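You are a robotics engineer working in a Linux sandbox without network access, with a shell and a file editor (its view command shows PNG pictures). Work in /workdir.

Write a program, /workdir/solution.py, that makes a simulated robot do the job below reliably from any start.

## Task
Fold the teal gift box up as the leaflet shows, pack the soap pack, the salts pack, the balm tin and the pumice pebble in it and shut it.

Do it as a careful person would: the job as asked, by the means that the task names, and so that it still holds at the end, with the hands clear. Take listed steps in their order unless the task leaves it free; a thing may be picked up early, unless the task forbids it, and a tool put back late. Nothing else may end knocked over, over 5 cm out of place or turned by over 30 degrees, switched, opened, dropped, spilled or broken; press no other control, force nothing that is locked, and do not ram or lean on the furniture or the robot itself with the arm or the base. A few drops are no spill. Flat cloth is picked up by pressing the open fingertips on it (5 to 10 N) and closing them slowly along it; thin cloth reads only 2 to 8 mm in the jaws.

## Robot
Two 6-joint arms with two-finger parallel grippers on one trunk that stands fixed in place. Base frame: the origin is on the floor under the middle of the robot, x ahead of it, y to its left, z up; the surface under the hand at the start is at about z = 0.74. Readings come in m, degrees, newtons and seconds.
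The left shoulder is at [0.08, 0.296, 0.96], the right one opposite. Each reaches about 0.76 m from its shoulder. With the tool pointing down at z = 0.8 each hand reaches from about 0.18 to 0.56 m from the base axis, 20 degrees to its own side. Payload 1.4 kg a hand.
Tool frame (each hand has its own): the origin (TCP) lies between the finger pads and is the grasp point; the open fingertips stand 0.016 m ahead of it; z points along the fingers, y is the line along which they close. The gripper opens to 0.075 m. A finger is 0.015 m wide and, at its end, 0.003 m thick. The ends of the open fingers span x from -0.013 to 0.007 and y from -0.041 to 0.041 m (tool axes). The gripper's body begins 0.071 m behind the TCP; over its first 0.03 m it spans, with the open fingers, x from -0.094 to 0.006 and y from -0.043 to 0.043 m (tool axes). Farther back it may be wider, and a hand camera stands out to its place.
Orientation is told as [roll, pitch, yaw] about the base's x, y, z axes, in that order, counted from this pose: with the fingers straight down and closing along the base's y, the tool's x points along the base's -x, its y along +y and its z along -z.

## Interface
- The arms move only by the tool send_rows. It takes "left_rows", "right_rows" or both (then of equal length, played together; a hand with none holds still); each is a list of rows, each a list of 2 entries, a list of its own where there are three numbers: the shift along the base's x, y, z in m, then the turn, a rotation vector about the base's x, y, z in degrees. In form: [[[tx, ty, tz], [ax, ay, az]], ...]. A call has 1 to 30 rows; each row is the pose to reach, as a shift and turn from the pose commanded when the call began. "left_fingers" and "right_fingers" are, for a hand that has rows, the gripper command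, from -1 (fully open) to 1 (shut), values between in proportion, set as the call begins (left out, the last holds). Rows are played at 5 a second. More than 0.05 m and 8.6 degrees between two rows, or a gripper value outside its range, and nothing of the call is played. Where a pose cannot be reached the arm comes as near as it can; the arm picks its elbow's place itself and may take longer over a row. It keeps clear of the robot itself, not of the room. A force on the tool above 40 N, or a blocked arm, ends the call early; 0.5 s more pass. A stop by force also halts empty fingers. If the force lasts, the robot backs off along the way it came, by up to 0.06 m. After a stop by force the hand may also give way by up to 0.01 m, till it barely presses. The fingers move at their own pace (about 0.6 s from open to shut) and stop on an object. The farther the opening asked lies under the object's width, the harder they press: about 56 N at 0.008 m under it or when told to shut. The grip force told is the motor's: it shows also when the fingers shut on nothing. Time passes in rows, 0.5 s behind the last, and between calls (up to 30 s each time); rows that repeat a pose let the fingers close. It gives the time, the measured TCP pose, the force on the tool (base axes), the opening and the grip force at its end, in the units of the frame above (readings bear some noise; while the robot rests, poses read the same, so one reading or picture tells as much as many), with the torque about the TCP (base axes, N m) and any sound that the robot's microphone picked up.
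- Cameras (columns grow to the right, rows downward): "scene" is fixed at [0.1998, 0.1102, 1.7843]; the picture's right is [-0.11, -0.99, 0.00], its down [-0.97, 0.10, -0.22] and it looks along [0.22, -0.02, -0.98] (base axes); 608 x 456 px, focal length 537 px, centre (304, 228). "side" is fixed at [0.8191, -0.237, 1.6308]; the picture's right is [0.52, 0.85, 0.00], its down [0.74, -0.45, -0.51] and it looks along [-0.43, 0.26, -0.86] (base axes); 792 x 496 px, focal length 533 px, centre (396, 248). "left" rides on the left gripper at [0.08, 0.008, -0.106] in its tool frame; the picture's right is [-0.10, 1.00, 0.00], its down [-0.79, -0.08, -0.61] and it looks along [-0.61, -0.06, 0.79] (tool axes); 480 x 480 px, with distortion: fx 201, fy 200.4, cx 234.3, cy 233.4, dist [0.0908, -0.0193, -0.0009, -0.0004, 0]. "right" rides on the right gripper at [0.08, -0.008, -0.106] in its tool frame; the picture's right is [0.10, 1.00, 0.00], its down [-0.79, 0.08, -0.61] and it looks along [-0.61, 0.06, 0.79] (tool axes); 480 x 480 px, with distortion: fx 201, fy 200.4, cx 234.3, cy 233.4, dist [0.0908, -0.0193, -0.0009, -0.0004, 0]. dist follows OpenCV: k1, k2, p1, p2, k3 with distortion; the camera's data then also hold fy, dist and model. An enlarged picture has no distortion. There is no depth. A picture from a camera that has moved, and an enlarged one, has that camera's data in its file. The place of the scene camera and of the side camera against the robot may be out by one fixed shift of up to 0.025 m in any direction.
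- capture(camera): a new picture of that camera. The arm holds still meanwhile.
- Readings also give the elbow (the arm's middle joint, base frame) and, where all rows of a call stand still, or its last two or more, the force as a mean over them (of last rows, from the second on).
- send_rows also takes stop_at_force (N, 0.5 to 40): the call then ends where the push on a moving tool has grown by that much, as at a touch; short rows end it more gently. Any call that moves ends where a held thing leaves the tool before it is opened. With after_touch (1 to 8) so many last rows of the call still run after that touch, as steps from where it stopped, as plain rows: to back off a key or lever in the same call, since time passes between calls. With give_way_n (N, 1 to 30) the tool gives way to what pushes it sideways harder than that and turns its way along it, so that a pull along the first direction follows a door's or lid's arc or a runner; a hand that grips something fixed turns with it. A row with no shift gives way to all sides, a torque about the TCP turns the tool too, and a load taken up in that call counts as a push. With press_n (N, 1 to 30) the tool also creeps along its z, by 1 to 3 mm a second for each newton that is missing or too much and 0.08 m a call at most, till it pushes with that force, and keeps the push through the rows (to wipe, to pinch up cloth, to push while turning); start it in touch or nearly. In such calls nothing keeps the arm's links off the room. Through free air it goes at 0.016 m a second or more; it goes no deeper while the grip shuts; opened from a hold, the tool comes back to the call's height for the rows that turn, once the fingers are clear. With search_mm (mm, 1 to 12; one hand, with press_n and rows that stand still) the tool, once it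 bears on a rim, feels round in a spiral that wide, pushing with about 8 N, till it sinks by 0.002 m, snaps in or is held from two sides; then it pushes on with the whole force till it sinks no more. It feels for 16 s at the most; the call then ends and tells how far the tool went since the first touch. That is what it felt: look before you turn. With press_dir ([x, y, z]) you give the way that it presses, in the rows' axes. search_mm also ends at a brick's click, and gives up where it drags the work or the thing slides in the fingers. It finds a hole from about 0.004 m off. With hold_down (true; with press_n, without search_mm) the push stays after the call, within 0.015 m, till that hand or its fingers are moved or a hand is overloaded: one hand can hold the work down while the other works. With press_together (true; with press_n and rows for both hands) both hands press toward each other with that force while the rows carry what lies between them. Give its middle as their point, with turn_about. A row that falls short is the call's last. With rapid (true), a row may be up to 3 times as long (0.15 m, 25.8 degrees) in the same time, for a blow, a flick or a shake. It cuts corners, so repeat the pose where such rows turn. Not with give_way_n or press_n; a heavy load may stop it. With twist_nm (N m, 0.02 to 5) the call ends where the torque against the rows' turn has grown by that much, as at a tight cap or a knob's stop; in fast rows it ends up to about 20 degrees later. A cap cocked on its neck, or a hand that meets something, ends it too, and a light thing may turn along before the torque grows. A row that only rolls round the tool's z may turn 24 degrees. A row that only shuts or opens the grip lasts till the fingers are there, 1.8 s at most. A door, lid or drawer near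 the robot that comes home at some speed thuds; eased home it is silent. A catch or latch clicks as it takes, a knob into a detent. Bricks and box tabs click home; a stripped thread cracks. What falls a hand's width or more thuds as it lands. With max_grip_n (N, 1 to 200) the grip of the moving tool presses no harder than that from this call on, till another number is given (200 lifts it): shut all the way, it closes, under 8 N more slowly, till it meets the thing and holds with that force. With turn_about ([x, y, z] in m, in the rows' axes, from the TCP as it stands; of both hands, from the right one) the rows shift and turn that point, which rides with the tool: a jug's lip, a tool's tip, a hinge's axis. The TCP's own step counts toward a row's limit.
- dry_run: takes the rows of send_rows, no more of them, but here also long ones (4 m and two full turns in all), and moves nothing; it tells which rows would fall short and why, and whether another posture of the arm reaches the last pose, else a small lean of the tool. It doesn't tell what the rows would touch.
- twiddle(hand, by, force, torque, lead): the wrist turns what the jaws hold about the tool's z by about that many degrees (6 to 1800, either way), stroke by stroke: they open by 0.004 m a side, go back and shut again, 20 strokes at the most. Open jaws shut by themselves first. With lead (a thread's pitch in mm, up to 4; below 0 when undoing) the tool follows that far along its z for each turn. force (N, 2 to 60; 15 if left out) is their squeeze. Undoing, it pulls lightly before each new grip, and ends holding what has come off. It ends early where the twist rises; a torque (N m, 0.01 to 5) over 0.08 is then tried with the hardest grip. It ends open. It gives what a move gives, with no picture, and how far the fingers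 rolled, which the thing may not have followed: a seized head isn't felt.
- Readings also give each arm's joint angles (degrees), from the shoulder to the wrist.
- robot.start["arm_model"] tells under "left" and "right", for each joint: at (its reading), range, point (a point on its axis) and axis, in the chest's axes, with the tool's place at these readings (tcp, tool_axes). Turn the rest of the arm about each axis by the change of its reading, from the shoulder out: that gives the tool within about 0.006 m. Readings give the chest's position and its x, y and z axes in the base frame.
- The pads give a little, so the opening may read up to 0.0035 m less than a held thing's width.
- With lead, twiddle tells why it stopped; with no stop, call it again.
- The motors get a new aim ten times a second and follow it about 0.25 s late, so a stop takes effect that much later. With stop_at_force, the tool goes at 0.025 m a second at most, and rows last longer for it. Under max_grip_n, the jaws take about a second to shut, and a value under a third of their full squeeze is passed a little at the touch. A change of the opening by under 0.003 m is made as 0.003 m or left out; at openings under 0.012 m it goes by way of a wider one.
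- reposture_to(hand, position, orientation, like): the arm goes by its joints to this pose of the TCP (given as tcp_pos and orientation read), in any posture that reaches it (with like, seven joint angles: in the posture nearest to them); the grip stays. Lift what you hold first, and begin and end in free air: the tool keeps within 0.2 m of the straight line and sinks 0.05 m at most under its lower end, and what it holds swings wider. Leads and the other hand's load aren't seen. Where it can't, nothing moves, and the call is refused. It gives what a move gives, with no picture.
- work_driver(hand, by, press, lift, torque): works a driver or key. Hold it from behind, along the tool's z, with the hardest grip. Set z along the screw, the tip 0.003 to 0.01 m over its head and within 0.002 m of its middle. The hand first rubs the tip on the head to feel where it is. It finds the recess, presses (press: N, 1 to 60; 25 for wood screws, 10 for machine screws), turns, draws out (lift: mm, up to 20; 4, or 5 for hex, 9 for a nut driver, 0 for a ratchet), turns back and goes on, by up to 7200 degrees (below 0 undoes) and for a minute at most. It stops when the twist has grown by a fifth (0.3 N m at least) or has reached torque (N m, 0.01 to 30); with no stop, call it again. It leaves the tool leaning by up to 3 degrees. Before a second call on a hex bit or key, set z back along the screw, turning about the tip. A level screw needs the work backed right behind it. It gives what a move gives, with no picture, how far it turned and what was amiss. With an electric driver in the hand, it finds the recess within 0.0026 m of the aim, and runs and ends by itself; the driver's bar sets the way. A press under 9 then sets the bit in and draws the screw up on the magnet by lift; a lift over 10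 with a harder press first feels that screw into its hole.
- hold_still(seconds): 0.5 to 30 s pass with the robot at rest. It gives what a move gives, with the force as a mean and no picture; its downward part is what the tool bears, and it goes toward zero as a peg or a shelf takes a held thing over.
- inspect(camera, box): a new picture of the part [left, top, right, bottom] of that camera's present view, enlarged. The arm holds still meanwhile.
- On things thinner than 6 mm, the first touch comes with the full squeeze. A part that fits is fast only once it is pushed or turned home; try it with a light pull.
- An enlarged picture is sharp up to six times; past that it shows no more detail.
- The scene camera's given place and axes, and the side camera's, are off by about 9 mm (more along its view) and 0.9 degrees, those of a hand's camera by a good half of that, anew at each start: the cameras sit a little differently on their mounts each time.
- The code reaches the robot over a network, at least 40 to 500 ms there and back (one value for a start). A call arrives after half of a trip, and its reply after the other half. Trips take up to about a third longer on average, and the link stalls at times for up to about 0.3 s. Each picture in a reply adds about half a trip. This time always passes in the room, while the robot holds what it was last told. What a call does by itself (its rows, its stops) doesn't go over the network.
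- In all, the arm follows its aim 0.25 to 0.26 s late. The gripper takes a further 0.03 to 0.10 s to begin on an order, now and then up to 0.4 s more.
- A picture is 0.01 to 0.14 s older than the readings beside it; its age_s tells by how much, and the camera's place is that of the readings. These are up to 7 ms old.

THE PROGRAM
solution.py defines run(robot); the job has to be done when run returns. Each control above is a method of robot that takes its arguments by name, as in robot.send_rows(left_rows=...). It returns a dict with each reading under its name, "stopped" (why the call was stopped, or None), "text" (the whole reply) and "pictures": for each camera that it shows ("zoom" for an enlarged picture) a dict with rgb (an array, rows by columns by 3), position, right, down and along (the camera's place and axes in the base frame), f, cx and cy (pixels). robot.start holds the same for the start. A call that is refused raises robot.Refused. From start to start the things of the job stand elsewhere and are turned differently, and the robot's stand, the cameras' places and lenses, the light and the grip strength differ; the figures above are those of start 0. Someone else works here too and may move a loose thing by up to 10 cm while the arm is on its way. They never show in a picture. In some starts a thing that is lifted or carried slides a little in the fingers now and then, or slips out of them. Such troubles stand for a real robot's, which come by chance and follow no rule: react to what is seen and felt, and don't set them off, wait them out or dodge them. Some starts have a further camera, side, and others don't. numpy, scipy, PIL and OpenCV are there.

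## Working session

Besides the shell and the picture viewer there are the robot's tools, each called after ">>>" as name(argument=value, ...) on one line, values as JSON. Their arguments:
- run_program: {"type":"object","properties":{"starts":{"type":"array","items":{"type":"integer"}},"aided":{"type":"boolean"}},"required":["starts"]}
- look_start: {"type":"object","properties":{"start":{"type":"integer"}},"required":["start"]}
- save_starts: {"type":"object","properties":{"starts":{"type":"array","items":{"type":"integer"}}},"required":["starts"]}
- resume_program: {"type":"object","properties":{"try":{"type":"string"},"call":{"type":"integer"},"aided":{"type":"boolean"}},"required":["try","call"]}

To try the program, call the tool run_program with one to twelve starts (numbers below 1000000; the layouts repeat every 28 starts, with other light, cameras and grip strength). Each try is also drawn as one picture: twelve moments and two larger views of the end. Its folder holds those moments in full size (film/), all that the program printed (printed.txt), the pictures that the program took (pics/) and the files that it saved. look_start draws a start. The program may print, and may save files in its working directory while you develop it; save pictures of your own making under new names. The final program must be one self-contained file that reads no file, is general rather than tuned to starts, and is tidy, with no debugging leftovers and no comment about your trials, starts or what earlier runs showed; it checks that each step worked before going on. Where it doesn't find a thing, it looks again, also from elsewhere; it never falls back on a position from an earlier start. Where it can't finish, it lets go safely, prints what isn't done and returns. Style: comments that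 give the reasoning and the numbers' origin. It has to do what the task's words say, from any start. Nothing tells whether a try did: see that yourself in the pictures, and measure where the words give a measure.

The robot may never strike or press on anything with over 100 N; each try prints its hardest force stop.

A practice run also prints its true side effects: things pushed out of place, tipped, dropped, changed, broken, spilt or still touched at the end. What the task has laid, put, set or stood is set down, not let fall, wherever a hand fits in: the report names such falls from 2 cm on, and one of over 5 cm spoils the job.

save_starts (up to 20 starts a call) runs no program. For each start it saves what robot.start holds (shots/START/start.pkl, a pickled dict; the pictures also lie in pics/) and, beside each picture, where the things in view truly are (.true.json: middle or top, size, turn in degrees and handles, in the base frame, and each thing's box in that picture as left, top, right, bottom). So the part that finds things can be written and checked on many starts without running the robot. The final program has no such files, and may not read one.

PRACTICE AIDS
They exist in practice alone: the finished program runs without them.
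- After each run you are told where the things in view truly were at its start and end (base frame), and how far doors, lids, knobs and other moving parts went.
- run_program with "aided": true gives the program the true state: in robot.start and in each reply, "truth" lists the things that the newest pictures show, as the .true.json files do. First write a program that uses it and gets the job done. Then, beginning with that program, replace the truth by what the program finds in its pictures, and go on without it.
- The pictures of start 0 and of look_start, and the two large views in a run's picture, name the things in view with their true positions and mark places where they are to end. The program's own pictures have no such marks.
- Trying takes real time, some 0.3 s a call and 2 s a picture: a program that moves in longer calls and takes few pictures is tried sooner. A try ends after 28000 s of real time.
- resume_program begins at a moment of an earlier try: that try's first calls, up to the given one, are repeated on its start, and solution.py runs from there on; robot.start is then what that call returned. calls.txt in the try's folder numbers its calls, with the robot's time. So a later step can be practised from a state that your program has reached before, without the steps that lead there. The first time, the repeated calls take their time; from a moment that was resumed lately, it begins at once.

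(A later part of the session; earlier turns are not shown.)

```bash
cd /workdir && sed -n 1,440p src/p3.py | grep -v '#D$'
```

```text
# ----------------------------------------------------------------------------------------------- the job

# Where the things go in the box, clear of the lid's wings and flap and with room for the fingers between the rows.
SPOTS = {"soap pack": (43, 33), "pumice pebble": (-43, 33), "salts pack": (41, -36), "balm tin": (-43, -36)}
# Where the left hand may pin the floor while the right one works on the lid, and how far it may lean away.
ON_FLOOR = list(itertools.product((-30, 0, 30), (-20, 0))), (0, -15, -30)
GENTLE = 12.0  # a squeeze that carries ten times a thing's weight and spares the cartons


def shapes(name, angles):
    return [{name: angle} for angle in angles]


def raised(pose, by, pace=0.7):
    return Pose(pose.p + EZ * by, pose.R, pace=pace)


def pressing(pose, newtons):
    return pose._replace(load=vec(0, 0, -newtons, 0, 0, 0))


def landing(pose):
    """Waypoints down to a pose that presses. The tips touch first and take the load next, for joints that are
    wound up in the air would swing them aside."""
    return raised(pose, 12, 0.35), raised(pose, -6, 0.13), pressing(pose, -0.6 * pose.load[2]), pose


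def eased(way):
    """Rows along a way of joint angles that slow down towards its end, so that the arm doesn't swing past it."""
    left = np.r_[0, np.cumsum(np.abs(np.diff(way[::-1], axis=0)).max(1))]  # degrees that remain, from the end back
    rows = sorted({*left[left > 14], *(each for each in (0, 0.3, 0.8, 1.7, 3.2, 5.7, 9.5, 14) if each < left[-1] + 1e-6)})
    return np.column_stack([np.interp(rows[::-1], left, joint) for joint in np.transpose(way[::-1])])


class Flap:
    """One hand's poses at a flap, in the plane across its crease.

    The jaws straddle the flap: the inner fingertip is on the box's side of the crease, the outer pad at the free
    edge. `rock` leans the hand towards the box; `lean` tilts it along the crease, which only helps the reach.
    """

    INSIDE = 20.0  # where the inner tip comes down; closing draws it about 8 mm towards the crease
    STEEP = 24.0  # from this angle on, the closing jaws turn a flap upright

    def __init__(self, box, name, arm, along, facing, lean):
        self.box, self.name, self.arm, self.lean = box, name, arm, lean * facing
        panel = PANELS[name]
        self.out = panel.out
        self.crease = panel.crease + panel.axis * along
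        self.length = panel.length
        self.wide = panel.length + self.INSIDE + 7  # the opening with which the jaws come down
        self.facing, self.sense = panel.axis * facing, facing
        self.tilt, self.twist = 0.0, 0.0
        self.dip, self.last = 0.0, 40.0  # how far the hand may rock either way
        self.steep = self.STEEP
        self.level = -4.7  # the rock at which both fingertips bear, one on the card and one on the table

    @property
    def angle(self):
        return self.box[self.name]

    def ray(self, angle):
        return self.out * cos(angle) + EZ * sin(angle)

    def vary(self, tilt):
        """Lean a little more or less, and turn the pad so that its lower corner meets the edge first."""
        self.tilt = tilt * self.sense
        self.twist = np.clip((self.lean * self.sense + tilt) / 6, -1, 1)

    def axes(self, rock):
        x = self.facing - self.ray(rock) * sin(self.twist)
        return turn(self.ray(rock) * (self.lean + self.tilt)) @ tool_axes(self.ray(rock - 90), x)

    def straddle(self, rock, width, press=0.0, inside=0.0, above=0.0, pace=0.7, pull=0.0):
        """The inner tip `inside` the crease, pressing, and pulling towards the box."""
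        tip = self.crease - self.out * inside + EZ * (above + CARD / 2)
        jaw, corner = self.ray(rock) * width, self.ray(rock + 90) * 5 * abs(sin(self.lean))
        return self.box.pose(tip + jaw / 2 + corner, self.axes(rock), -EZ * press - self.out * pull, tip, pace=pace)

    def inner_tip(self):
        pose = self.arm.pose
        across = pose.R[:, 1] @ self.box.axes
        return self.box.from_base(pose.p) - across * np.sign(across @ self.out) * self.arm.width / 2

    def by_faces(self, angle, press=0.0, torque=0.0, pace=0.7, box=None):
        """The flap at this angle, with its outer 22 mm between the pads."""
        box = (box or self.box.pressed()).copy({self.name: angle})
        pose = box.on(self.name, self.crease + self.out * (self.length - 22), self.axes(-90))
        return pose._replace(load=np.r_[-EZ * press, box.axes @ cross(self.out, EZ) * torque], pace=pace)


class Front:
    """The hands' poses for rolling the front. Places are in the box frame, and pushes go along its y."""

    BRACE = 27.0  # the right hand's opening as a brace, which brings its upper tip 18 mm above the floor

    def __init__(self, box):
        self.box = box
        self.flap = Flap(box, "inner wall", None, -30, -1, 0)
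        self.leaning = Flap(box, "inner wall", None, -30, -1, 29)  # lets the left wrist rock outward

    def lifted(self, angle, push=0.0):
        """The left hand holds the inner wall by its faces, with the front wall at this angle."""
        pose = self.flap.by_faces(90 - 0.35 * angle, box=self.box.copy({"front wall": angle}), pace=0.4)
        return pose._replace(load=np.r_[self.box.axes @ self.flap.ray(angle + 90) * push, 0, 0, 0])

    def thumb(self, y, z, width, rock=0.0, push=0.0, press=0.0):
        """The left hand straddles the front; the place is that of its outer tip."""
        tip = vec(-55, y, z)
        middle = tip - self.flap.ray(rock) * width / 2
        return self.box.pose(middle, self.leaning.axes(rock), vec(0, -push, -press), tip, pace=0.4)

    def brace(self, x, y, z, width=BRACE, push=0.0, press=0.0):
        """The right hand, leaning away from the left one; the place is that of its lower tip."""
        axes = turn(EX * 42) @ tool_axes(vec(-0.07 if width else 0.15, 0, -1), heading(205))
        tip = vec(x, y, z)
        return self.box.pose(tip + axes[:, 1] * width / 2, axes, vec(0, push, -press), tip, pace=0.3)

    def ridge(self, y, z, press=0.0):
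        """The left hand's closed fingertips, straight down: only along the fingers can a hand press hard."""
        return self.box.pose(vec(-55, y, z), tool_axes(-EZ, -EY), -EZ * press)


class Lid:
    """The hands' poses at the lid. The right hand pushes it shut with closed fingers."""

    SLANT = 35.0

    def __init__(self, box):
        self.box = box

    def axes(self, rock, lean=0.0):
        return self.box.axes @ turn(EX * rock) @ turn(EY * -lean) @ tool_axes(-EZ, -EX)

    def point(self, wall, lid, along):
        """On the lid's outside, so far from its crease."""
        return self.box.copy({"back wall": wall, "lid": lid}).on("lid", vec(0, -139.5 - along, -1), DOWN).p

    def ramp(self, wall, reach=25.0):
        """The lid's end lies on the back of the leaning fingers, so far from their tips."""
        axes = self.axes(np.interp(wall, (20, 90), (55, 42)))
        return Pose(self.point(wall, 0, 174) + axes @ vec(0, -8, reach), axes, pace=0.45)

    def touch(self, wall, lid, along, press=0.0):
        """The fingertips on the lid; they stand more upright as it comes down."""
        return pressing(Pose(self.point(wall, lid, along), self.axes(42 - lid / 5), pace=0.25), press)

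    def wing(self, wall, angle, width=CARD, depth=20.0):
        """The far wing's end on the lower pad, so deep in the jaws. The fingers lean as far as the wrist lets them,
        so they lie along the lid only when it stands at SLANT."""
        end, slanted = (self.box.copy({"back wall": each, "lid": 0, "far wing": angle})
                        .on("far wing", vec(119, -297, 0), tool_axes(EY, -EX)) for each in (wall, self.SLANT))
        return Pose(end.p + slanted.R @ vec(0, width / 2, depth), slanted.R, pace=0.4)

    def under(self, x, y, above=0.0, width=0.0):
        """The lower fingertip halfway between the table and the end of the open lid, which floats a little."""
        height = np.clip((self.point(self.box["back wall"], self.box["lid"], 165)[2] - TABLE) / 2, 6, 20)
        axes = self.axes(90 - self.SLANT)
        return Pose(self.box.to_base(vec(x, y, height + above)) + axes[:, 1] * width / 2, axes, pace=0.2)

    def wall(self, above):
        """The left hand holds the front wall."""
        return self.box.pose(vec(0, 88, 30 + above), tool_axes(-EZ, -EX), pace=0.3)

    def horn(self, rock, press=0.0, back=0.0):
        """The left hand's closed fingers lie over the front wall like a shoehorn, or so far back from there."""
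        axes = self.axes(-rock, 12)
        return pressing(Pose(self.box.to_base(vec(0, 77, 49)) - axes[:, 2] * back, axes, pace=0.3), press)


class Job:
    HOME = vec(405, 50, -6)  # the box's x, y and yaw at which the arms reach all its parts best

    def __init__(self, robot):
        self.motion = Motion(robot)
        self.left, self.right = self.arms = self.motion.arms
        self.sight = Sight(robot, self.arms)
        self.box = self.sight.box
        self.edge, self.back = None, None  # x of the table's near edge, and of the end of the free space
        self.things = {}  # the things that the last look showed
        self.expected = {}  # where each thing was last seen or put
        self.laid = set()  # those that were felt to come down on the box's floor

    # ------------------------------------------------------------------------------------ getting about

    def go(self, arm, *poses, **options):
        other = self.motion.other(arm)
        if other.pin and not other.load.any():  # a stop takes the pressure off both arms
            self.motion.move({other: [other.pin]})
        return self.motion.move({arm: poses}, **options)

    def sink(self, arm, *poses, **options):
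        """Come down slowly to the last pose, in free air, and learn the arm's error for the rest of the way."""
        self.go(arm, *poses[:-1], poses[-1]._replace(pace=0.22), wait=1, **options)
        arm.trim(0.9)

    def clamp(self, arm, pose):
        """Shut the jaws in a pose, and tell whether they hold one card. On one that yields, they take their time."""
        for squeeze in (50, 200, 45, 200):
            if self.go(arm, pose, width=0, squeeze=squeeze, wait=3) and arm.squeeze > 33:
                break
        return 1 < arm.width < 4

    def dwell(self):
        """A crease that is held folded for a while keeps 58 % of its angle, instead of 52 %."""
        self.motion.robot.hold_still(seconds=18)

    def rest_pose(self, arm):
        return Pose(vec(270, 480 * arm.side, 940), turn(EZ * 40 * arm.side) @ DOWN)

    def route(self, arm, goal, width):
        """Joint angles that lead up, across and down to a pose, by the lowest way that is clear."""
        start = arm.goal
        others, card = self.motion.other(arm).present_balls(), self.box.balls()
        rest = arm.solve(self.rest_pose(arm))

        def column(pose, height):
            """Straight up from a pose, drawing in towards the shoulder where the arm is too short for that."""
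            qs = []
            for z in np.linspace(pose.p[2], max(pose.p[2], height), 2 + int(max(height - pose.p[2], 0) / 40)):
                q = arm.solve(Pose(vec(*pose.p[:2], z), pose.R))
                qs.append(np.clip(q, arm.LOW + arm.offset, arm.HIGH + arm.offset))
            return qs if pose.p[2] < height else qs[:1]

        def across(a, b):
            rows = self.motion.rows_between(arm.chain(a)[0], arm.chain(b)[0])
            return list(np.linspace(a, b, 2 + int(max(rows / 0.8, np.abs(b - a).max() / 7))))[1:]

        best = None
        for detour, height in itertools.product((False, True), (75, 120, 180, 260)):
            up, down = column(start, TABLE + height), column(goal, TABLE + height)[::-1]
            middle = across(up[-1], rest) + across(rest, down[0]) if detour else across(up[-1], down[0])
            room = 99
            for q in middle[:-1]:
                balls = arm.balls(q, width)
                room = min(room, arm.clearance(q, width, others) + 8, gap(balls, card),
                           (balls[:, 2] - balls[:, 3]).min() - TABLE - THING_HEIGHT)
            if best is None or room > best[0] + 3:
                best = room, up[1:] + middle + down[1:]
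            if room > 15:
                break
        return best[1]

    def travel(self, arm, goal, width=OPEN):
        arm.pin = None
        for _ in range(3):
            qs = eased([arm.aim + arm.offset, *self.route(arm, raised(goal, 9), max(width or 0, arm.width)), arm.solve(goal)])
            if self.motion.play({arm: [(q, np.zeros(6)) for q in qs]}, width, wait=1):
                return
        raise GiveUp(f"the {arm.name} arm does not get to where it is needed")

    def release(self, arm):
        """Stop pressing and let go of the card, in that order: a hand that opened under load would hit the table."""
        arm.pin = None
        if arm.load.any():
            self.go(arm, raised(arm.goal, 0), raised(arm.goal, 3, 0.1))
        if 1 < arm.width < 14:
            self.go(arm, raised(arm.pose, 0), width=40, wait=2)

    def park(self, *arms):
        for arm in arms:
            if norm(arm.goal.p - self.rest_pose(arm).p) > 40:
                self.release(arm)
                self.travel(arm, self.rest_pose(arm), None)

    def stand_clear(self):
        for arm in self.arms:
            self.release(arm)
        self.park(*sorted(self.arms, key=lambda arm: -arm.pose.p[2]))

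    def obstacles(self, box, but=()):
        """The things on the table and the raised panels, but for those that hang on some creases, as balls."""
        panels = [name for name in PANELS if not set(lineage(name)) & set(but)]
        ears = [name for name in panels if name.endswith(" ear")]  # they give way to a hand that brushes them
        balls = [box.balls([name for name in panels if name not in ears]), box.balls(["floor", *ears]) - [0, 0, 0, 4]]
        for name in set(self.things) - set(but):
            thing = self.things[name]
            grid = np.array(list(itertools.product((-1, 0, 1), (-1, 1), (0,)))) * (vec(*THINGS[name], 0) / 2 - 10)
            balls.append(np.column_stack([grid @ turn(EZ * thing.yaw).T + thing.place + EZ * 9, np.full(6, 13)]))
        return np.vstack(balls)

    def room(self, arm, pose, width, obstacles, others=None):
        """What is to spare in a pose: joint travel, and room to the robot, the table and the obstacles."""
        spare = arm.comfort([pose], width, others)
        if spare < 0:
            return spare
        hand, wrist = hand_balls(pose, width), arm.balls(arm.solve(pose), width)[11:16]
        return min(spare, (hand[:, 2] - hand[:, 3])[HAND_ABOVE_TIPS].min() - TABLE - 5, gap(hand, obstacles) - 2,
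                   (wrist[:, 2] - wrist[:, 3]).min() - TABLE - 10, gap(wrist, obstacles))

    # ------------------------------------------------------------------------------------------ looking

    def look(self, arm, slid=0.3, moved=()):
        """Look at the box with a hand's camera and the scene camera. If it isn't as expected, look again with
        the arms out of the way, and give False: the hands are then no longer where they were."""
        views = [self.sight.take("scene", self.box.outlines())] + ([self.sight.take(arm.name)] if arm else [])
        good = self.sight.update(views, slid, moved)
        if not good:
            self.stand_clear()
            self.sight.search(self.sight.take("scene"), np.arange(-60, 61, 6))
            others = [shapes(name, range(0, 125, 5)) for name in CREASES if name in self.sight.bent]
            views = [self.sight.take("scene", self.box.outlines())]
            if not self.sight.update(views, 30, [*moved, *others]):
                raise GiveUp("the box is not seen in the shape it should have")
        return good

    def approach(self, arm, aim, width=OPEN):
        """Bring a hand to the pose that `aim` works out from the box's place, and measure that place from there."""
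        for _ in range(3):
            before = self.box.origin
            self.travel(arm, aim(), width)
            if self.look(arm, 2) and norm(self.box.origin - before) < 12:
                arm.trim()
                return
        raise GiveUp("the box is not seen from the hand")

    def sightings(self, view, middle, reach):
        """What may be the things in a part of a picture, on the table and not far beyond the arms' reach."""
        return [(name, thing) for name, thing in Overhead(view, middle, reach).sightings()
                if thing.place[0] > self.edge and min(norm(thing.place - arm.base) for arm in self.arms) < 720]

    def survey(self):
        """Find the things, in the box or out of it, in enlarged pictures of the table's two ends and its middle."""
        self.stand_clear()
        self.look(None, 2)
        sightings, reach = [], vec(300, 270)
        for middle in vec((480, 400), (480, 0), (480, -400)):
            corners = [vec(*middle + reach * signs, TABLE) for signs in itertools.product((-1, 1), repeat=2)]
            sightings += self.sightings(self.sight.take("scene", np.array(corners)), middle, reach)
        self.things = likeliest(sightings, self.expected)
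        self.expected.update({name: thing.place for name, thing in self.things.items()})

    def find_blank(self):
        self.stand_clear()
        for yaw in (0, 180, 0, 180):  # its silhouette is much the same either way round, but its edges are not
            scene = self.sight.take("scene")
            self.box.numbers[:3] = 450, 80 * cos(yaw), yaw
            self.sight.search(scene, np.arange(-90, 91, 6))
            if self.sight.update([scene], 30):
                break
        else:
            raise GiveUp("the flat blank is not in view")
        for x, y, z, yaw in ((400, 240, 940, 0), (330, 170, 930, -75), (400, 290, 880, -95)):
            self.motion.move({arm: [Pose(vec(x, y * arm.side, z), turn(EZ * yaw * arm.side) @ DOWN, pace=0.9)]
                              for arm in self.arms}, width=OPEN)
            for arm in self.arms:
                view = self.sight.take(arm.name)
                self.sight.find_mount(view)
                self.sight.update([view])
        self.sight.place(scene)
        self.edge = self.sight.table_edge(scene) or 150.0
        self.back = self.box.origin[0] + 215  # the leaflet stands behind the blank, just clear of its corners

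    # ----------------------------------------------------------------------------------- moving the box

    def way_to(self, place):
        return [self.box.pressed(each) for each in np.linspace(self.box.numbers[:3], place, 4)]

    def berth(self, box):
        """How far the card keeps from the things on the table."""
        hull = cv2.convexHull(box.outlines()[:, :2].astype(np.float32))
        return min((-cv2.pointPolygonTest(hull, thing.place[:2].tolist(), True) - THINGS[name][0] / 2
                    for name, thing in self.things.items() if thing.place[2] == TABLE), default=99)

    def places(self):
        """Places to work at, the best first: near home, and reached without shoving a thing."""
        def cost(place):
            way = self.way_to(place)[1:]
            shove, over = -min(0, *map(self.berth, way)), max(way[-1].outlines()[:, 0].max() - self.back, 0)
            return norm((place - self.HOME) * (1, 0.4, 1.5)) + 2 * shove + 50 * over

        grid = itertools.product(range(378, 495, 14), range(-20, 160, 35), (-20, -13, -6, 0, 7, 14))
        return sorted((place for place in grid if place[0] > self.edge + 65), key=cost)

    def suit(self, plan, good, what):
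        """Get a plan whose merit is good, carrying the box to where there is one. `plan` gives (merit, plan)."""
        def merit(place, to_beat):
            worth = good
            for error in ((0, 0, 0), (4, 5, -1.3), (-4, -5, 1.3), (4, 0, 1.3), (-4, 0, -1.3)):  # it won't end just there
                if worth > to_beat:
                    worth = min(worth, plan(self.box.copy(place=vec(*place) + error))[0])
            return worth

        tried = []
        for short in (0, 4, 7, 10, 20):
            worth, best = plan(self.box)
            if worth >= good - short:
                return best
            merits = {}
            for place in self.places():
                if place not in tried and good not in merits.values():
                    merits[place] = merit(place, max(merits.values(), default=-np.inf))
            tried.append(max(merits, key=merits.get))
            if worth >= max(merits[tried[-1]], good - 20):  # it is poor, but will do, and no place is better
                return best
            self.carry(vec(*tried[-1]))
        raise GiveUp(f"no arm can work at the {what}")

    def carry(self, place):
        """Slide the box by a flap of its lid: unlike the others, these hinder nothing if they are creased early."""
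        halfway = (place + self.box.numbers[:3]) / 2  # if one grip can't take it all the way
        for name, place in itertools.product(("lid flap", "far wing", "near wing"), (place, halfway)):
            flap = self.plan_flap(name, self.box, self.way_to(place))[1]
            if flap:
                break
        else:
            raise GiveUp("the box is out of reach")
        self.park(self.motion.other(flap.arm))
        self.seize(flap)
        aim, rest = self.box.numbers[:3].copy(), max(flap.angle, 50)
        for _ in range(3):
            miss = place - self.box.numbers[:3]
            if (np.abs(miss) < (3, 10, 1.3)).all():
                break
            self.go(flap.arm, *[flap.by_faces(90, pace=0.35, box=self.box.pressed(aim + miss * part))
                                for part in (0.25, 0.5, 0.75, 1)], wait=1)
            aim += miss  # the soft arm trails under the box's friction
            self.box.numbers[:3] = place
            there = self.look(None, 10, [shapes(flap.name, [88])])
            if not there:
                return
        self.let_go(flap, rest + np.arange(-15, 16, 3))

    # -------------------------------------------------------------------------------------------- flaps

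    def stances(self, name, box, leans):
        """The hand may lean well towards its camera; the other way, the fingers' sloping edges would meet the card."""
        spots = {"side": (0, -50, 50), "wing": (-20, 20), "wall": (0, -22, 22), "flap": (0, -40, 40)}[name[-4:]]
        choices = itertools.product(self.arms, spots, (1, -1), leans)
        return [Flap(box, name, *choice) for choice in choices]
```

```bash
cd /workdir && sed -n 441,870p src/p3.py | grep -v '#D$'
```

```text
    def inland(self, flap, outside=0.0):
        """How far a flap's crease, or a point outside it, lies from the table's near edge."""
        return flap.box.to_base(flap.crease + flap.out * outside)[0] - self.edge

    def plan_flap(self, name, box, way=(), failed=None):
        """The arm and stance that can rock farthest at a flap, leaning along the crease no more than needed.

        The hand must also be able to hold the flap with the box at each place along a way. After a stance has
        failed, one that faces the other way is preferred.
        """
        obstacles = self.obstacles(box.pressed(), [name])
        plans = []
        for flap in self.stances(name, box, (0, 6, -6, 12, -12)):  # a pad that leans more catches the edge by a corner only
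            arm = flap.arm

            def free(rock):
                width = flap.wide if rock < 0 else flap.length
                extreme = flap.by_faces(90 + rock) if rock > 0 else flap.straddle(rock, width, 0, 12, 10)
                return min(self.room(arm, flap.straddle(rock, width, 20, flap.INSIDE * (rock < 0)), width, obstacles),
                           arm.comfort([extreme])) > 2

            # To pry, the outer fingertip has to come down either on the table or, with the edge, well beyond it.
            inland, flat = self.inland(flap, flap.length), flap.angle < 33
            if flat and -9 < inland < 16 or self.inland(flap) < (8 if flat or not way else -60):
                continue
            room = min(self.room(arm, flap.straddle(0, flap.wide, 0, flap.INSIDE, above), flap.wide,
                                 obstacles) for above in (0, 35))
            if room < 2 or not free(-3):
                continue
            if way and arm.comfort([raised(flap.by_faces(90, box=each), up) for each in way for up in (0, 45)]) < 3:
                continue
            flap.last = max(itertools.takewhile(free, (20, 30, 40, 45, 50, 55, 60)), default=0)
            if inland < 0:  # the outer finger can dip below the table's top
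                flap.dip = min(itertools.takewhile(free, (-10, -15, -20)), default=0)
            extras = flap.last - flap.dip - 1.4 * abs(flap.lean) + min(room, 15)
            stretch = max(55 - arm.solve(flap.straddle(0, flap.wide))[2], 0)  # a straight arm doesn't land truly
            plans.append((min(flap.last, 40) + 0.3 * extras - stretch, flap))
        return max(plans, key=lambda plan: plan[0] - 7 * bool(failed and plan[1].sense == failed.sense), default=(0, None))

    def plan_fold(self, name, box, most):
        """The stance in which a hand that holds a flap by its faces can turn it farthest."""
        plans, obstacles = [], self.obstacles(box.pressed(), [name])
        for flap in self.stances(name, box, (0, 12, -12, 24, 36)):
            def free(rock):
                return self.room(flap.arm, flap.by_faces(90 + rock, rock / 5), CARD, obstacles) > 1

            if self.inland(flap) > 0 and all(self.room(flap.arm, flap.straddle(0, OPEN, 0, 20, up), OPEN, obstacles) > 1
                                             for up in (0, 55)):
                flap.last = max(itertools.takewhile(free, np.linspace(0, most - 90, 13)[[0, 4, 7, 9, 10, 11, 12]]), default=0)
                plans.append((90 + flap.last - 0.05 * abs(flap.lean), flap))
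        return max(plans, key=lambda plan: plan[0], default=(0, None))

    def bite(self, flap, press):
        """Pin the card beside a flap's crease with the inner tip, and close the outer pad on the flap's edge.

        A flat edge is only caught with the outer tip on the table. So the hand lands a little on that tip, and
        slowly rocks off it under a light squeeze, which draws it up to the edge just before it lifts.
        Gives the rock at which the hand then stands and the height at which it reads, or None if it has no hold.
        """
        arm = flap.arm
        first = flap.dip or min(flap.level + flap.angle / 2, -1.5)
        span = flap.length * cos(flap.angle - first)
        width = OPEN if flap.angle < 4 else flap.wide  # a longer lever for a crease that is still stiff
        inside = flap.INSIDE + width - flap.wide
        if not self.go(arm, *landing(flap.straddle(first, width, press, inside)), width=width):
            return None
        landed = flap.inner_tip()
        sunk = np.clip(landed[2] - CARD, -8, 4)
        rocks = np.full(6, first) if flap.dip or flap.angle > 17 else np.linspace(first, first + 4, 12)
        if not self.go(arm, *[flap.straddle(rock, span + inside, press, inside) for rock in rocks], width=span + 2, squeeze=5):
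            return None
        slid = (flap.inner_tip() - landed) @ flap.out
        if not flap.dip and flap.angle < 4:  # a tip that stays put while the jaws close bears all the weight
            flap.level += np.interp(slid, (1, 4, 12, 18), (-1, 0, 0, 1))
        return (rocks[-1], sunk) if arm.width > span + 3 else None

    def stroke(self, flap, press):
        """Bend a flap up from the table: the hand rocks about its inner tip and takes the edge along by friction.

        The squeeze is the most that the inner tip's friction holds: if that tip slides, the edge is shaken off.
        Gives the angles at which the flap may now rest, by what the jaws felt.
        """
        arm, hold = flap.arm, self.bite(flap, press)
        low, high = flap.angle - 12, flap.angle + 9
        if hold:
            first, sunk = hold
            span = flap.length * cos(flap.angle - first)
            # Past 15 degrees the crease has given and the inner tip slides into it. Only an edge that lies well up
            # the pad stays on through that, so a flap that is still flat gets a short stroke first.
            short = flap.angle - flap.dip < 4 and flap.name != "inner wall"  # which has two creases to bend
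            swing = 21 if short else min(min(flap.last, 52) - first, 80 - flap.angle)
            lever, pull = min(arm.width - span, 28 if short else 18), 2.5 * (flap.angle < 4)
            self.go(arm, *[flap.straddle(first + rock, span + inside, press, inside, sunk, pull=pull * stuck)
                           for rock in [0, 0, 0, *np.linspace(0, swing, 1 + int(swing / (1.7 if short else 4)))]
                           for stuck in [np.interp(rock, (20, 32), (1, 0))]
                           for inside in [3 + (lever - 3) * stuck]], width=span - 12, squeeze=0.6 * press)
            high = max(high + 3, 0.75 * swing * (arm.width > span - 9))
        if arm.load.any():  # unload before opening, or the hand would drop onto the table
            self.go(arm, pressing(arm.goal, 3))
        self.go(arm, raised(arm.goal, 0), width=flap.wide, wait=1)
        self.go(arm, raised(arm.goal, 20))
        return np.arange(max(low, 0), high + 1, 3)

    def hover(self, flap):
        self.approach(flap.arm, lambda: flap.straddle(0, flap.wide, 0, 12, max(35, flap.length * sin(flap.angle) + 12)))

    def pry(self, flap):
        """Stroke a flap till it stands steeply enough for the jaws, which would only jam a flatter one.

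        Under load the hand truly leans by a few degrees that no reading tells, and a pad that leans loses the
        thin edge. So each stroke that gains nothing is followed by one at another lean.
        """
        self.hover(flap)
        tilts, place, highest = [0, 3.5, -3, 0, 6, 1.5], self.box.to_base(flap.crease), flap.angle
        while tilts and flap.angle < flap.steep and norm(self.box.to_base(flap.crease) - place) < 45:
            flap.vary(tilts[0])
            # A crease that has been bent well past its limit is soft, and one at the table's edge is held better.
            angles = self.stroke(flap, 16 if flap.angle > 17 or flap.dip else 22)
            if not self.look(flap.arm, 5, [shapes(flap.name, angles)]):
                self.hover(flap)
            if flap.angle < highest + 2:
                del tilts[0]
            highest = max(highest, flap.angle)
        flap.vary(0)
        return flap.angle >= flap.steep

    def start_flap(self, name):
        flap = None
        for _ in range(5):
            if self.box[name] >= Flap.STEEP:
                return
            flap = self.suit(lambda box: self.plan_flap(name, box, failed=flap), 44 if flap else 51, name)
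            self.park(self.motion.other(flap.arm))
            self.pry(flap)
        if self.box[name] < Flap.STEEP:
            raise GiveUp(f"the {name} does not come up from the table")

    def seize(self, flap):
        """Get a flap upright between the pads. They close loosely at first, so that they can still slide up it."""
        arm = flap.arm
        for _ in range(5):
            if not self.pry(flap):
                continue
            inside = (OPEN - flap.length * cos(flap.angle)) / 2
            low = flap.straddle(0, OPEN, inside=inside, above=2, pace=0.2)
            self.sink(arm, raised(low, flap.length + 8), raised(low, 14), width=OPEN)
            self.go(arm, low)
            self.go(arm, flap.straddle(0, 14, inside=2, above=5, pace=0.15), width=14, wait=3)
            if self.clamp(arm, flap.by_faces(90, pace=0.2)):
                return
            flap.steep = min(flap.angle + 4, 32)
            self.let_go(flap, range(0, int(flap.steep), 3))
        raise GiveUp(f"the {flap.name} slips out of the jaws")

    def let_go(self, flap, angles=range(36, 64, 3), *moved):
        self.go(flap.arm, raised(flap.arm.pose, 0), width=OPEN, wait=1)
        self.go(flap.arm, raised(flap.by_faces(90), 45))
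        ears = [shapes(name, range(-40, 5, 4)) for name in CREASES if PANELS[name].parent == flap.name]
        there = self.look(flap.arm, 8, [*moved, shapes(flap.name, angles), *ears])
        return there

    def fold_flap(self, name, most, least):
        """Fold a flap well past upright, so that it springs back to about there."""
        self.start_flap(name)
        for _ in range(3):
            flap = self.suit(lambda box: self.plan_fold(name, box, most), most - 7, name)
            self.park(self.motion.other(flap.arm))
            self.seize(flap)
            # Past 135 degrees a side's ears meet the walls and must bend back, which takes some pressing.
            self.go(flap.arm, *[flap.by_faces(angle, np.interp(angle, (130, 145), (2, 12)) if "side" in name else 8, 0.15)
                                for angle in np.linspace(90, 90 + flap.last, 10)], wait=2)
            if most > 130:
                self.dwell()
            self.go(flap.arm, *[flap.by_faces(angle) for angle in np.linspace(90 + flap.last, 90, 5)])
            self.let_go(flap, (90 + flap.last) * np.linspace(0.42, 0.62, 11))
            if flap.angle > least:
                return flap
        raise GiveUp(f"the {name} does not stay up")

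    def flatten(self, name, least):
        """Fold a flap nearly flat, farther than a hand can turn it: the inner tip pins the card just beyond the
        flap's reach, and the outer tip closes over it. That tip stays far from the crease, where it needs less
        force than the inner one's friction holds."""
        for narrow in (15, 12, 12, 12):  # which folds it to about 158 and 165 degrees
            if self.box[name] < 54:
                self.fold_flap(name, 124, 54)
            flap = self.suit(lambda box: self.plan_flap(name, box), 48, name)
            arm, inside, top = flap.arm, flap.length + 2, min(flap.last, 40)
            self.park(self.motion.other(arm))
            work = [flap.straddle(rock, 40, 20, inside) for rock in (0, top)]
            if arm is self.right and self.plan_hold(self.left, self.box, work, *ON_FLOOR)[0] > 5:
                self.hold(self.left, work, *ON_FLOOR)  # or the box would swing round the pressing tip
            self.hover(flap)
            start = flap.straddle(6, OPEN, 20, inside)
            self.sink(arm, raised(start, 60), raised(start, 40), width=OPEN)
            self.go(arm, *landing(start))
            for width, rocks in ((56, (18, 24, 30)), (44, (top,)), (26, (top,)), (narrow, (top, 3 * narrow - 10))):
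                poses = [flap.straddle(rock, width, 20, inside) for rock in rocks]
                if not self.go(arm, *poses, width=width, squeeze=20, wait=2):
                    break
            self.dwell()
            self.go(arm, raised(arm.goal, 0), raised(arm.goal, 65, 0.4))
            self.go(arm, arm.goal, width=OPEN)
            self.release(self.left)
            self.look(arm, 5, [shapes(name, range(30, 130, 3))])
            if flap.angle > least:
                return
        if flap.angle < least - 8:
            raise GiveUp(f"the {name} does not stay folded")

    # --------------------------------------------------------------------------------------------- ears

    def plan_hold(self, arm, box, work, spots, rocks=(0,)):
        """Where to press on the box, clear of the poses in which the other hand will work: (room, spot, axes)."""
        other = self.motion.other(arm)
        others = np.vstack([other.balls(q + other.wound(q, pose.load), 40) for pose in work for q in [other.solve(pose)]])
        others, obstacles, plans = others[others[:, 3] > 10], self.obstacles(box), []
        for spot, yaw, lean, rock in itertools.product(spots, range(0, 360, 30), (0, -12, 15, 28), rocks):
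            axes = turn(EX * rock) @ turn(heading(yaw + 90) * lean) @ tool_axes(-EZ, heading(yaw))
            pose = box.pose(vec(*spot, CARD + 1), axes)
            room = min(self.room(arm, pressing(pose, 12), 0, obstacles, others), 25)
            if room > 0:
                room = min(room, arm.comfort([raised(pose, 60)]))
            plans.append((room - 0.05 * abs(lean), vec(*spot, CARD + 1), axes))
        return max(plans, key=lambda plan: plan[0])

    def hold(self, arm, work, spots, rocks=(0,), press=12):
        """Pin the box to the table with a hand's closed fingertips."""
        room, spot, axes = self.plan_hold(arm, self.box, work, spots, rocks)
        self.pin(arm, lambda: self.box.pose(spot, axes), press)

    def ear_pose(self, box, name, angle, facing, lean, upright=True):
        """An ear between the pads, from above, with its side so far short of upright that it clears the floor."""
        panel = PANELS[name]
        up = PANELS[panel.parent].out
        held = box.copy({panel.parent: 88 if "far" in name else 85, name: angle})
        grip = panel.crease + up * 6 + panel.out * (37 + 7 * facing)  # the pads must not reach over the hinge
        pose = held.on(name, grip, turn(EZ * lean) @ tool_axes(-up, panel.out * facing))
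        return pose if upright else pose._replace(p=box.on(name, grip, DOWN).p)

    def plan_ear(self, name, box, most):
        """The arm and grip with which the wrist can roll an ear farthest."""
        plans, obstacles = [], self.obstacles(box, [name]) - [0, 0, 0, 8]  # the fingers may brush the side
        nearer = self.left if "front" in name else self.right
        # The left hand, when it pins the box for a stiff ear, leaves the right one no room at the front.
        arms = [nearer] if "front" in name and box[name] < 15 else self.arms
        for arm, facing, lean in itertools.product(arms, (1, -1), (0, 15, -15, 30, -30)):
            def free(angle, above=0):
                pose = self.ear_pose(box, name, angle, facing, lean, not above)
                return self.room(arm, raised(pose, above), CARD, obstacles) > 1 and arm.solve(pose)[2] > 38

            top = max(itertools.takewhile(free, np.linspace(box[name], most, 16) if free(box[name], 35) else []), default=0)
            plans.append((top + 3 * (arm is nearer) - abs(lean) / 3, (top, arm, facing, lean)))
        return max(plans, key=lambda plan: plan[0])

    def turn_ear(self, name, most):
        """Fold an ear in and over to the given angle, from which it springs back to a little over half of it."""
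        reached, side = 0, PANELS[name].parent
        for _ in range(5):
            top, arm, *grip = self.suit(lambda box: self.plan_ear(name, box, most), min(reached + 90, most - 9), name)
            helper, first = self.motion.other(arm), self.box[name]

            def poses(*ends):
                return [self.ear_pose(self.box, name, angle, *grip) for angle in np.linspace(*ends, 2 + int(np.ptp(ends) / 11))]

            def over(height, pace=0.7):
                return raised(self.ear_pose(self.box, name, self.box[name], *grip, False), height, pace)

            if first < 15:  # a new crease is stiff enough to turn the whole box along
                spots = itertools.product((-60, 0, 60), (115, 170) if helper is self.left else (-220, -275))
                self.hold(helper, poses(first, top)[::2], spots)
            else:
                self.park(helper)
            self.approach(arm, lambda: over(35), 44)
            self.sink(arm, over(30), over(5))
            gripped = self.clamp(arm, poses(self.box[name], top)[0])
            if gripped:
                self.go(arm, *poses(self.box[name], top), wait=2)
                if top > most - 14:
                    self.dwell()
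                self.go(arm, *poses(top, 0.6 * top + 5))
            self.go(arm, raised(arm.pose, 0), width=30, wait=1)
            self.go(arm, raised(arm.goal, 45))
            self.release(helper)
            angles = top * np.linspace(0.35, 0.63, 12) if gripped else range(-32, 100, 4)
            self.look(arm, 8, [shapes(name, angles), shapes(side, range(74, 96, 3))])
            if self.box[name] > 0.55 * top - 12:
                reached = top
            if reached > most - 14:
                return
        raise GiveUp(f"the {name} does not stay folded in")

    # -------------------------------------------------------------------------------------------- front

    def pin(self, arm, aim, press):
        """Pin the box to the table with a hand's closed fingertips."""
        self.park(self.motion.other(arm))
        self.approach(arm, lambda: raised(aim(), 50), 0)
        arm.pin = pressing(aim(), press)
        self.go(arm, *landing(arm.pin))

    def plan_roll(self, box):
        """Under load the left hand drifts towards the crossbar, and the brace only holds true with the box square."""
        front = Front(box)
        pinch = front.thumb(86, 13, 10, 0, 3, 8)
        left = [front.thumb(175, 60, OPEN, -45), pinch._replace(p=pinch.p - 4 * EX), front.ridge(84, 50, 30)]
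        if box["front wall"] < 20:
            left += front.lifted(0), front.lifted(60, 3)
        right = [front.brace(-20, -20, CARD, 0), front.brace(32, 62, CARD)]
        return min(self.left.comfort(left, 30), self.right.comfort(right), 16 - abs(box.numbers[2])), front

    def lift_front(self, front):
        """Break the front wall's crease by pulling on the inner wall, so that a fingertip gets under the wall."""
        arm = front.flap.arm = self.left
        self.seize(front.flap)
        self.go(arm, *[front.lifted(angle, 4 if angle < 20 else 2) for angle in np.linspace(0, 54, 7)], wait=5)
        self.go(arm, front.lifted(44), front.lifted(30))
        self.go(arm, raised(arm.pose, 0), width=OPEN, wait=1)
        self.go(arm, arm.goal._replace(p=arm.goal.p - 45 * arm.goal.R[:, 2]),
                self.box.pose(vec(0, 135, 105), front.flap.axes(-20)), front.thumb(175, 60, OPEN, -45))
        rests = itertools.product(range(0, 50, 5), range(55, 100, 7))
        return self.look(arm, 5, [[{"front wall": a, "inner wall": b} for a, b in rests]])

    def gather_front(self, front):
        """The outer fingertip pushes the front wall upright. The inner one then hangs over the inner wall, and
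        folds it down over the ears as the jaws close and the hand rocks upright, till all three are pinched."""
        arm, thumb = self.left, front.thumb
        self.approach(arm, lambda: thumb(175, 60, OPEN, -45))
        low = np.clip(25 * sin(self.box["front wall"]), 10, 16)  # halfway between the table and the wall's end
        self.sink(arm, thumb(175, 35, OPEN, -45), thumb(175, low + 6, OPEN, -45))
        sweep = (165, low, 0), (135, low, 0), (118, 24, 3), (107, 31, 5), (90, 33, 6)
        if not self.go(arm, *[thumb(y, z, OPEN, -45, push) for y, z, push in sweep], wait=1):
            self.go(arm, thumb(175, 35, OPEN, -45))
            return False
        self.go(arm, thumb(90, 33, 50, -45, 6), width=50, wait=1)
        self.go(arm, thumb(90, 33, 30, -42, 6, 2), width=30, wait=1)
        if arm.width > 40:  # the jaws span the wall itself
            return False
        self.go(arm, thumb(90, 33, 30, -20, 5, 5), thumb(90, 31, 30, 0, 4, 6), thumb(90, 22, 30, 0, 3, 8), wait=1)
        self.go(arm, thumb(90, 15, 17, 0, 1, 7), width=17, wait=2)
        self.go(arm, thumb(88, 15, 10, 0, 0, 6), width=0, squeeze=50, wait=5)
        return 2 * CARD < arm.width < 4 * CARD

    def latch_front(self, front):
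        """The pinched roll leans inward, with its tabs above the slots. The right hand takes over, one tip against
        the inner wall and the other pinning the floor, and the left one presses the ridge down."""
        def press(newtons):
            """False if the fingertips slip off."""
            on = self.go(arm, front.ridge(wall - 3, 51, newtons), wait=2)
            return on and arm.pose.p[2] > TABLE + 25

        arm, helper = self.left, self.right
        arm.pin = pressing(arm.pose, 8)
        self.go(arm, arm.pin)
        wall = self.box.from_base(arm.pose.p)[1]
        self.release(helper)
        self.go(helper, raised(helper.goal, 20))
        self.go(helper, front.brace(32, wall - 50, 14), front.brace(32, wall - 22, 10, push=2), width=front.BRACE, wait=2)
        foot = self.box.from_base(helper.pose.p - helper.pose.R[:, 1] * front.BRACE / 2)[1]
        helper.pin = front.brace(32, foot, CARD, push=3, press=14)
        self.go(helper, front.brace(32, foot, -3, push=2.5), front.brace(32, foot, CARD, push=3, press=7), helper.pin, wait=1)
        wall = self.box.from_base(arm.pose.p)[1]
        self.release(arm)
        self.go(arm, raised(arm.goal, 60, 0.4), front.ridge(wall, 78))
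        self.go(arm, front.ridge(wall - 2, 72), width=0, wait=3)
        self.go(arm, *landing(front.ridge(wall - 2, 54, 8)))
        clicks = self.motion.clicks
        for wider in (3, 6, 9, 0):  # the tabs click at about 20 N, and are fully home at 35
            if not all(map(press, (15, 22, 27))):
                break
            if self.motion.clicks > clicks:
                all(map(press, (32, 37)))
                break
            if wider:  # they stand on the floor short of the slots, so the brace opens and pushes them on
                self.go(arm, front.ridge(wall - 3, 53, 7))
                helper.pin = front.brace(32, foot, CARD, front.BRACE + wider, push=3, press=16)
                self.go(helper, helper.pin, width=front.BRACE + wider, wait=2)
        self.go(arm, front.ridge(wall - 3, 53, 8))
        self.release(helper)
        self.go(helper, front.brace(32, foot - 50, 25))
        self.release(arm)
        self.go(arm, raised(arm.goal, 30))

    def roll_front(self):
        """Raise the front wall, and roll the inner wall over the ears till its tabs click into the floor's slots."""
        creases = "front wall", "wall top", "inner wall"
        for attempt in range(6):
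            front, clicks = self.suit(self.plan_roll, 5, "front wall"), self.motion.clicks
            self.pin(self.right, lambda: front.brace(-20, -20, CARD, 0), 22)
            if self.box["front wall"] < 20 and not (self.lift_front(front) and self.box["front wall"] >= 20):
                continue
            if self.gather_front(front):
                self.latch_front(front)
            else:
                self.release(self.left)
                self.go(self.left, self.left.goal, width=OPEN, wait=1)
            self.stand_clear()
            rests = [(90, 90, 90), *itertools.product(range(30, 70, 6), (5, 35), range(60, 100, 8))]
            self.look(None, 10, [[dict(zip(creases, angles)) for angles in rests]])
            if self.box["front wall"] > 78 and (self.motion.clicks > clicks or attempt > 0):
                self.sight.fix([*creases, *(end + part for end in ("far", "near") for part in (" side", " front ear"))])
                return
        raise GiveUp("the inner wall's tabs do not go into their slots")

    # ---------------------------------------------------------------------------------------------- lid
```

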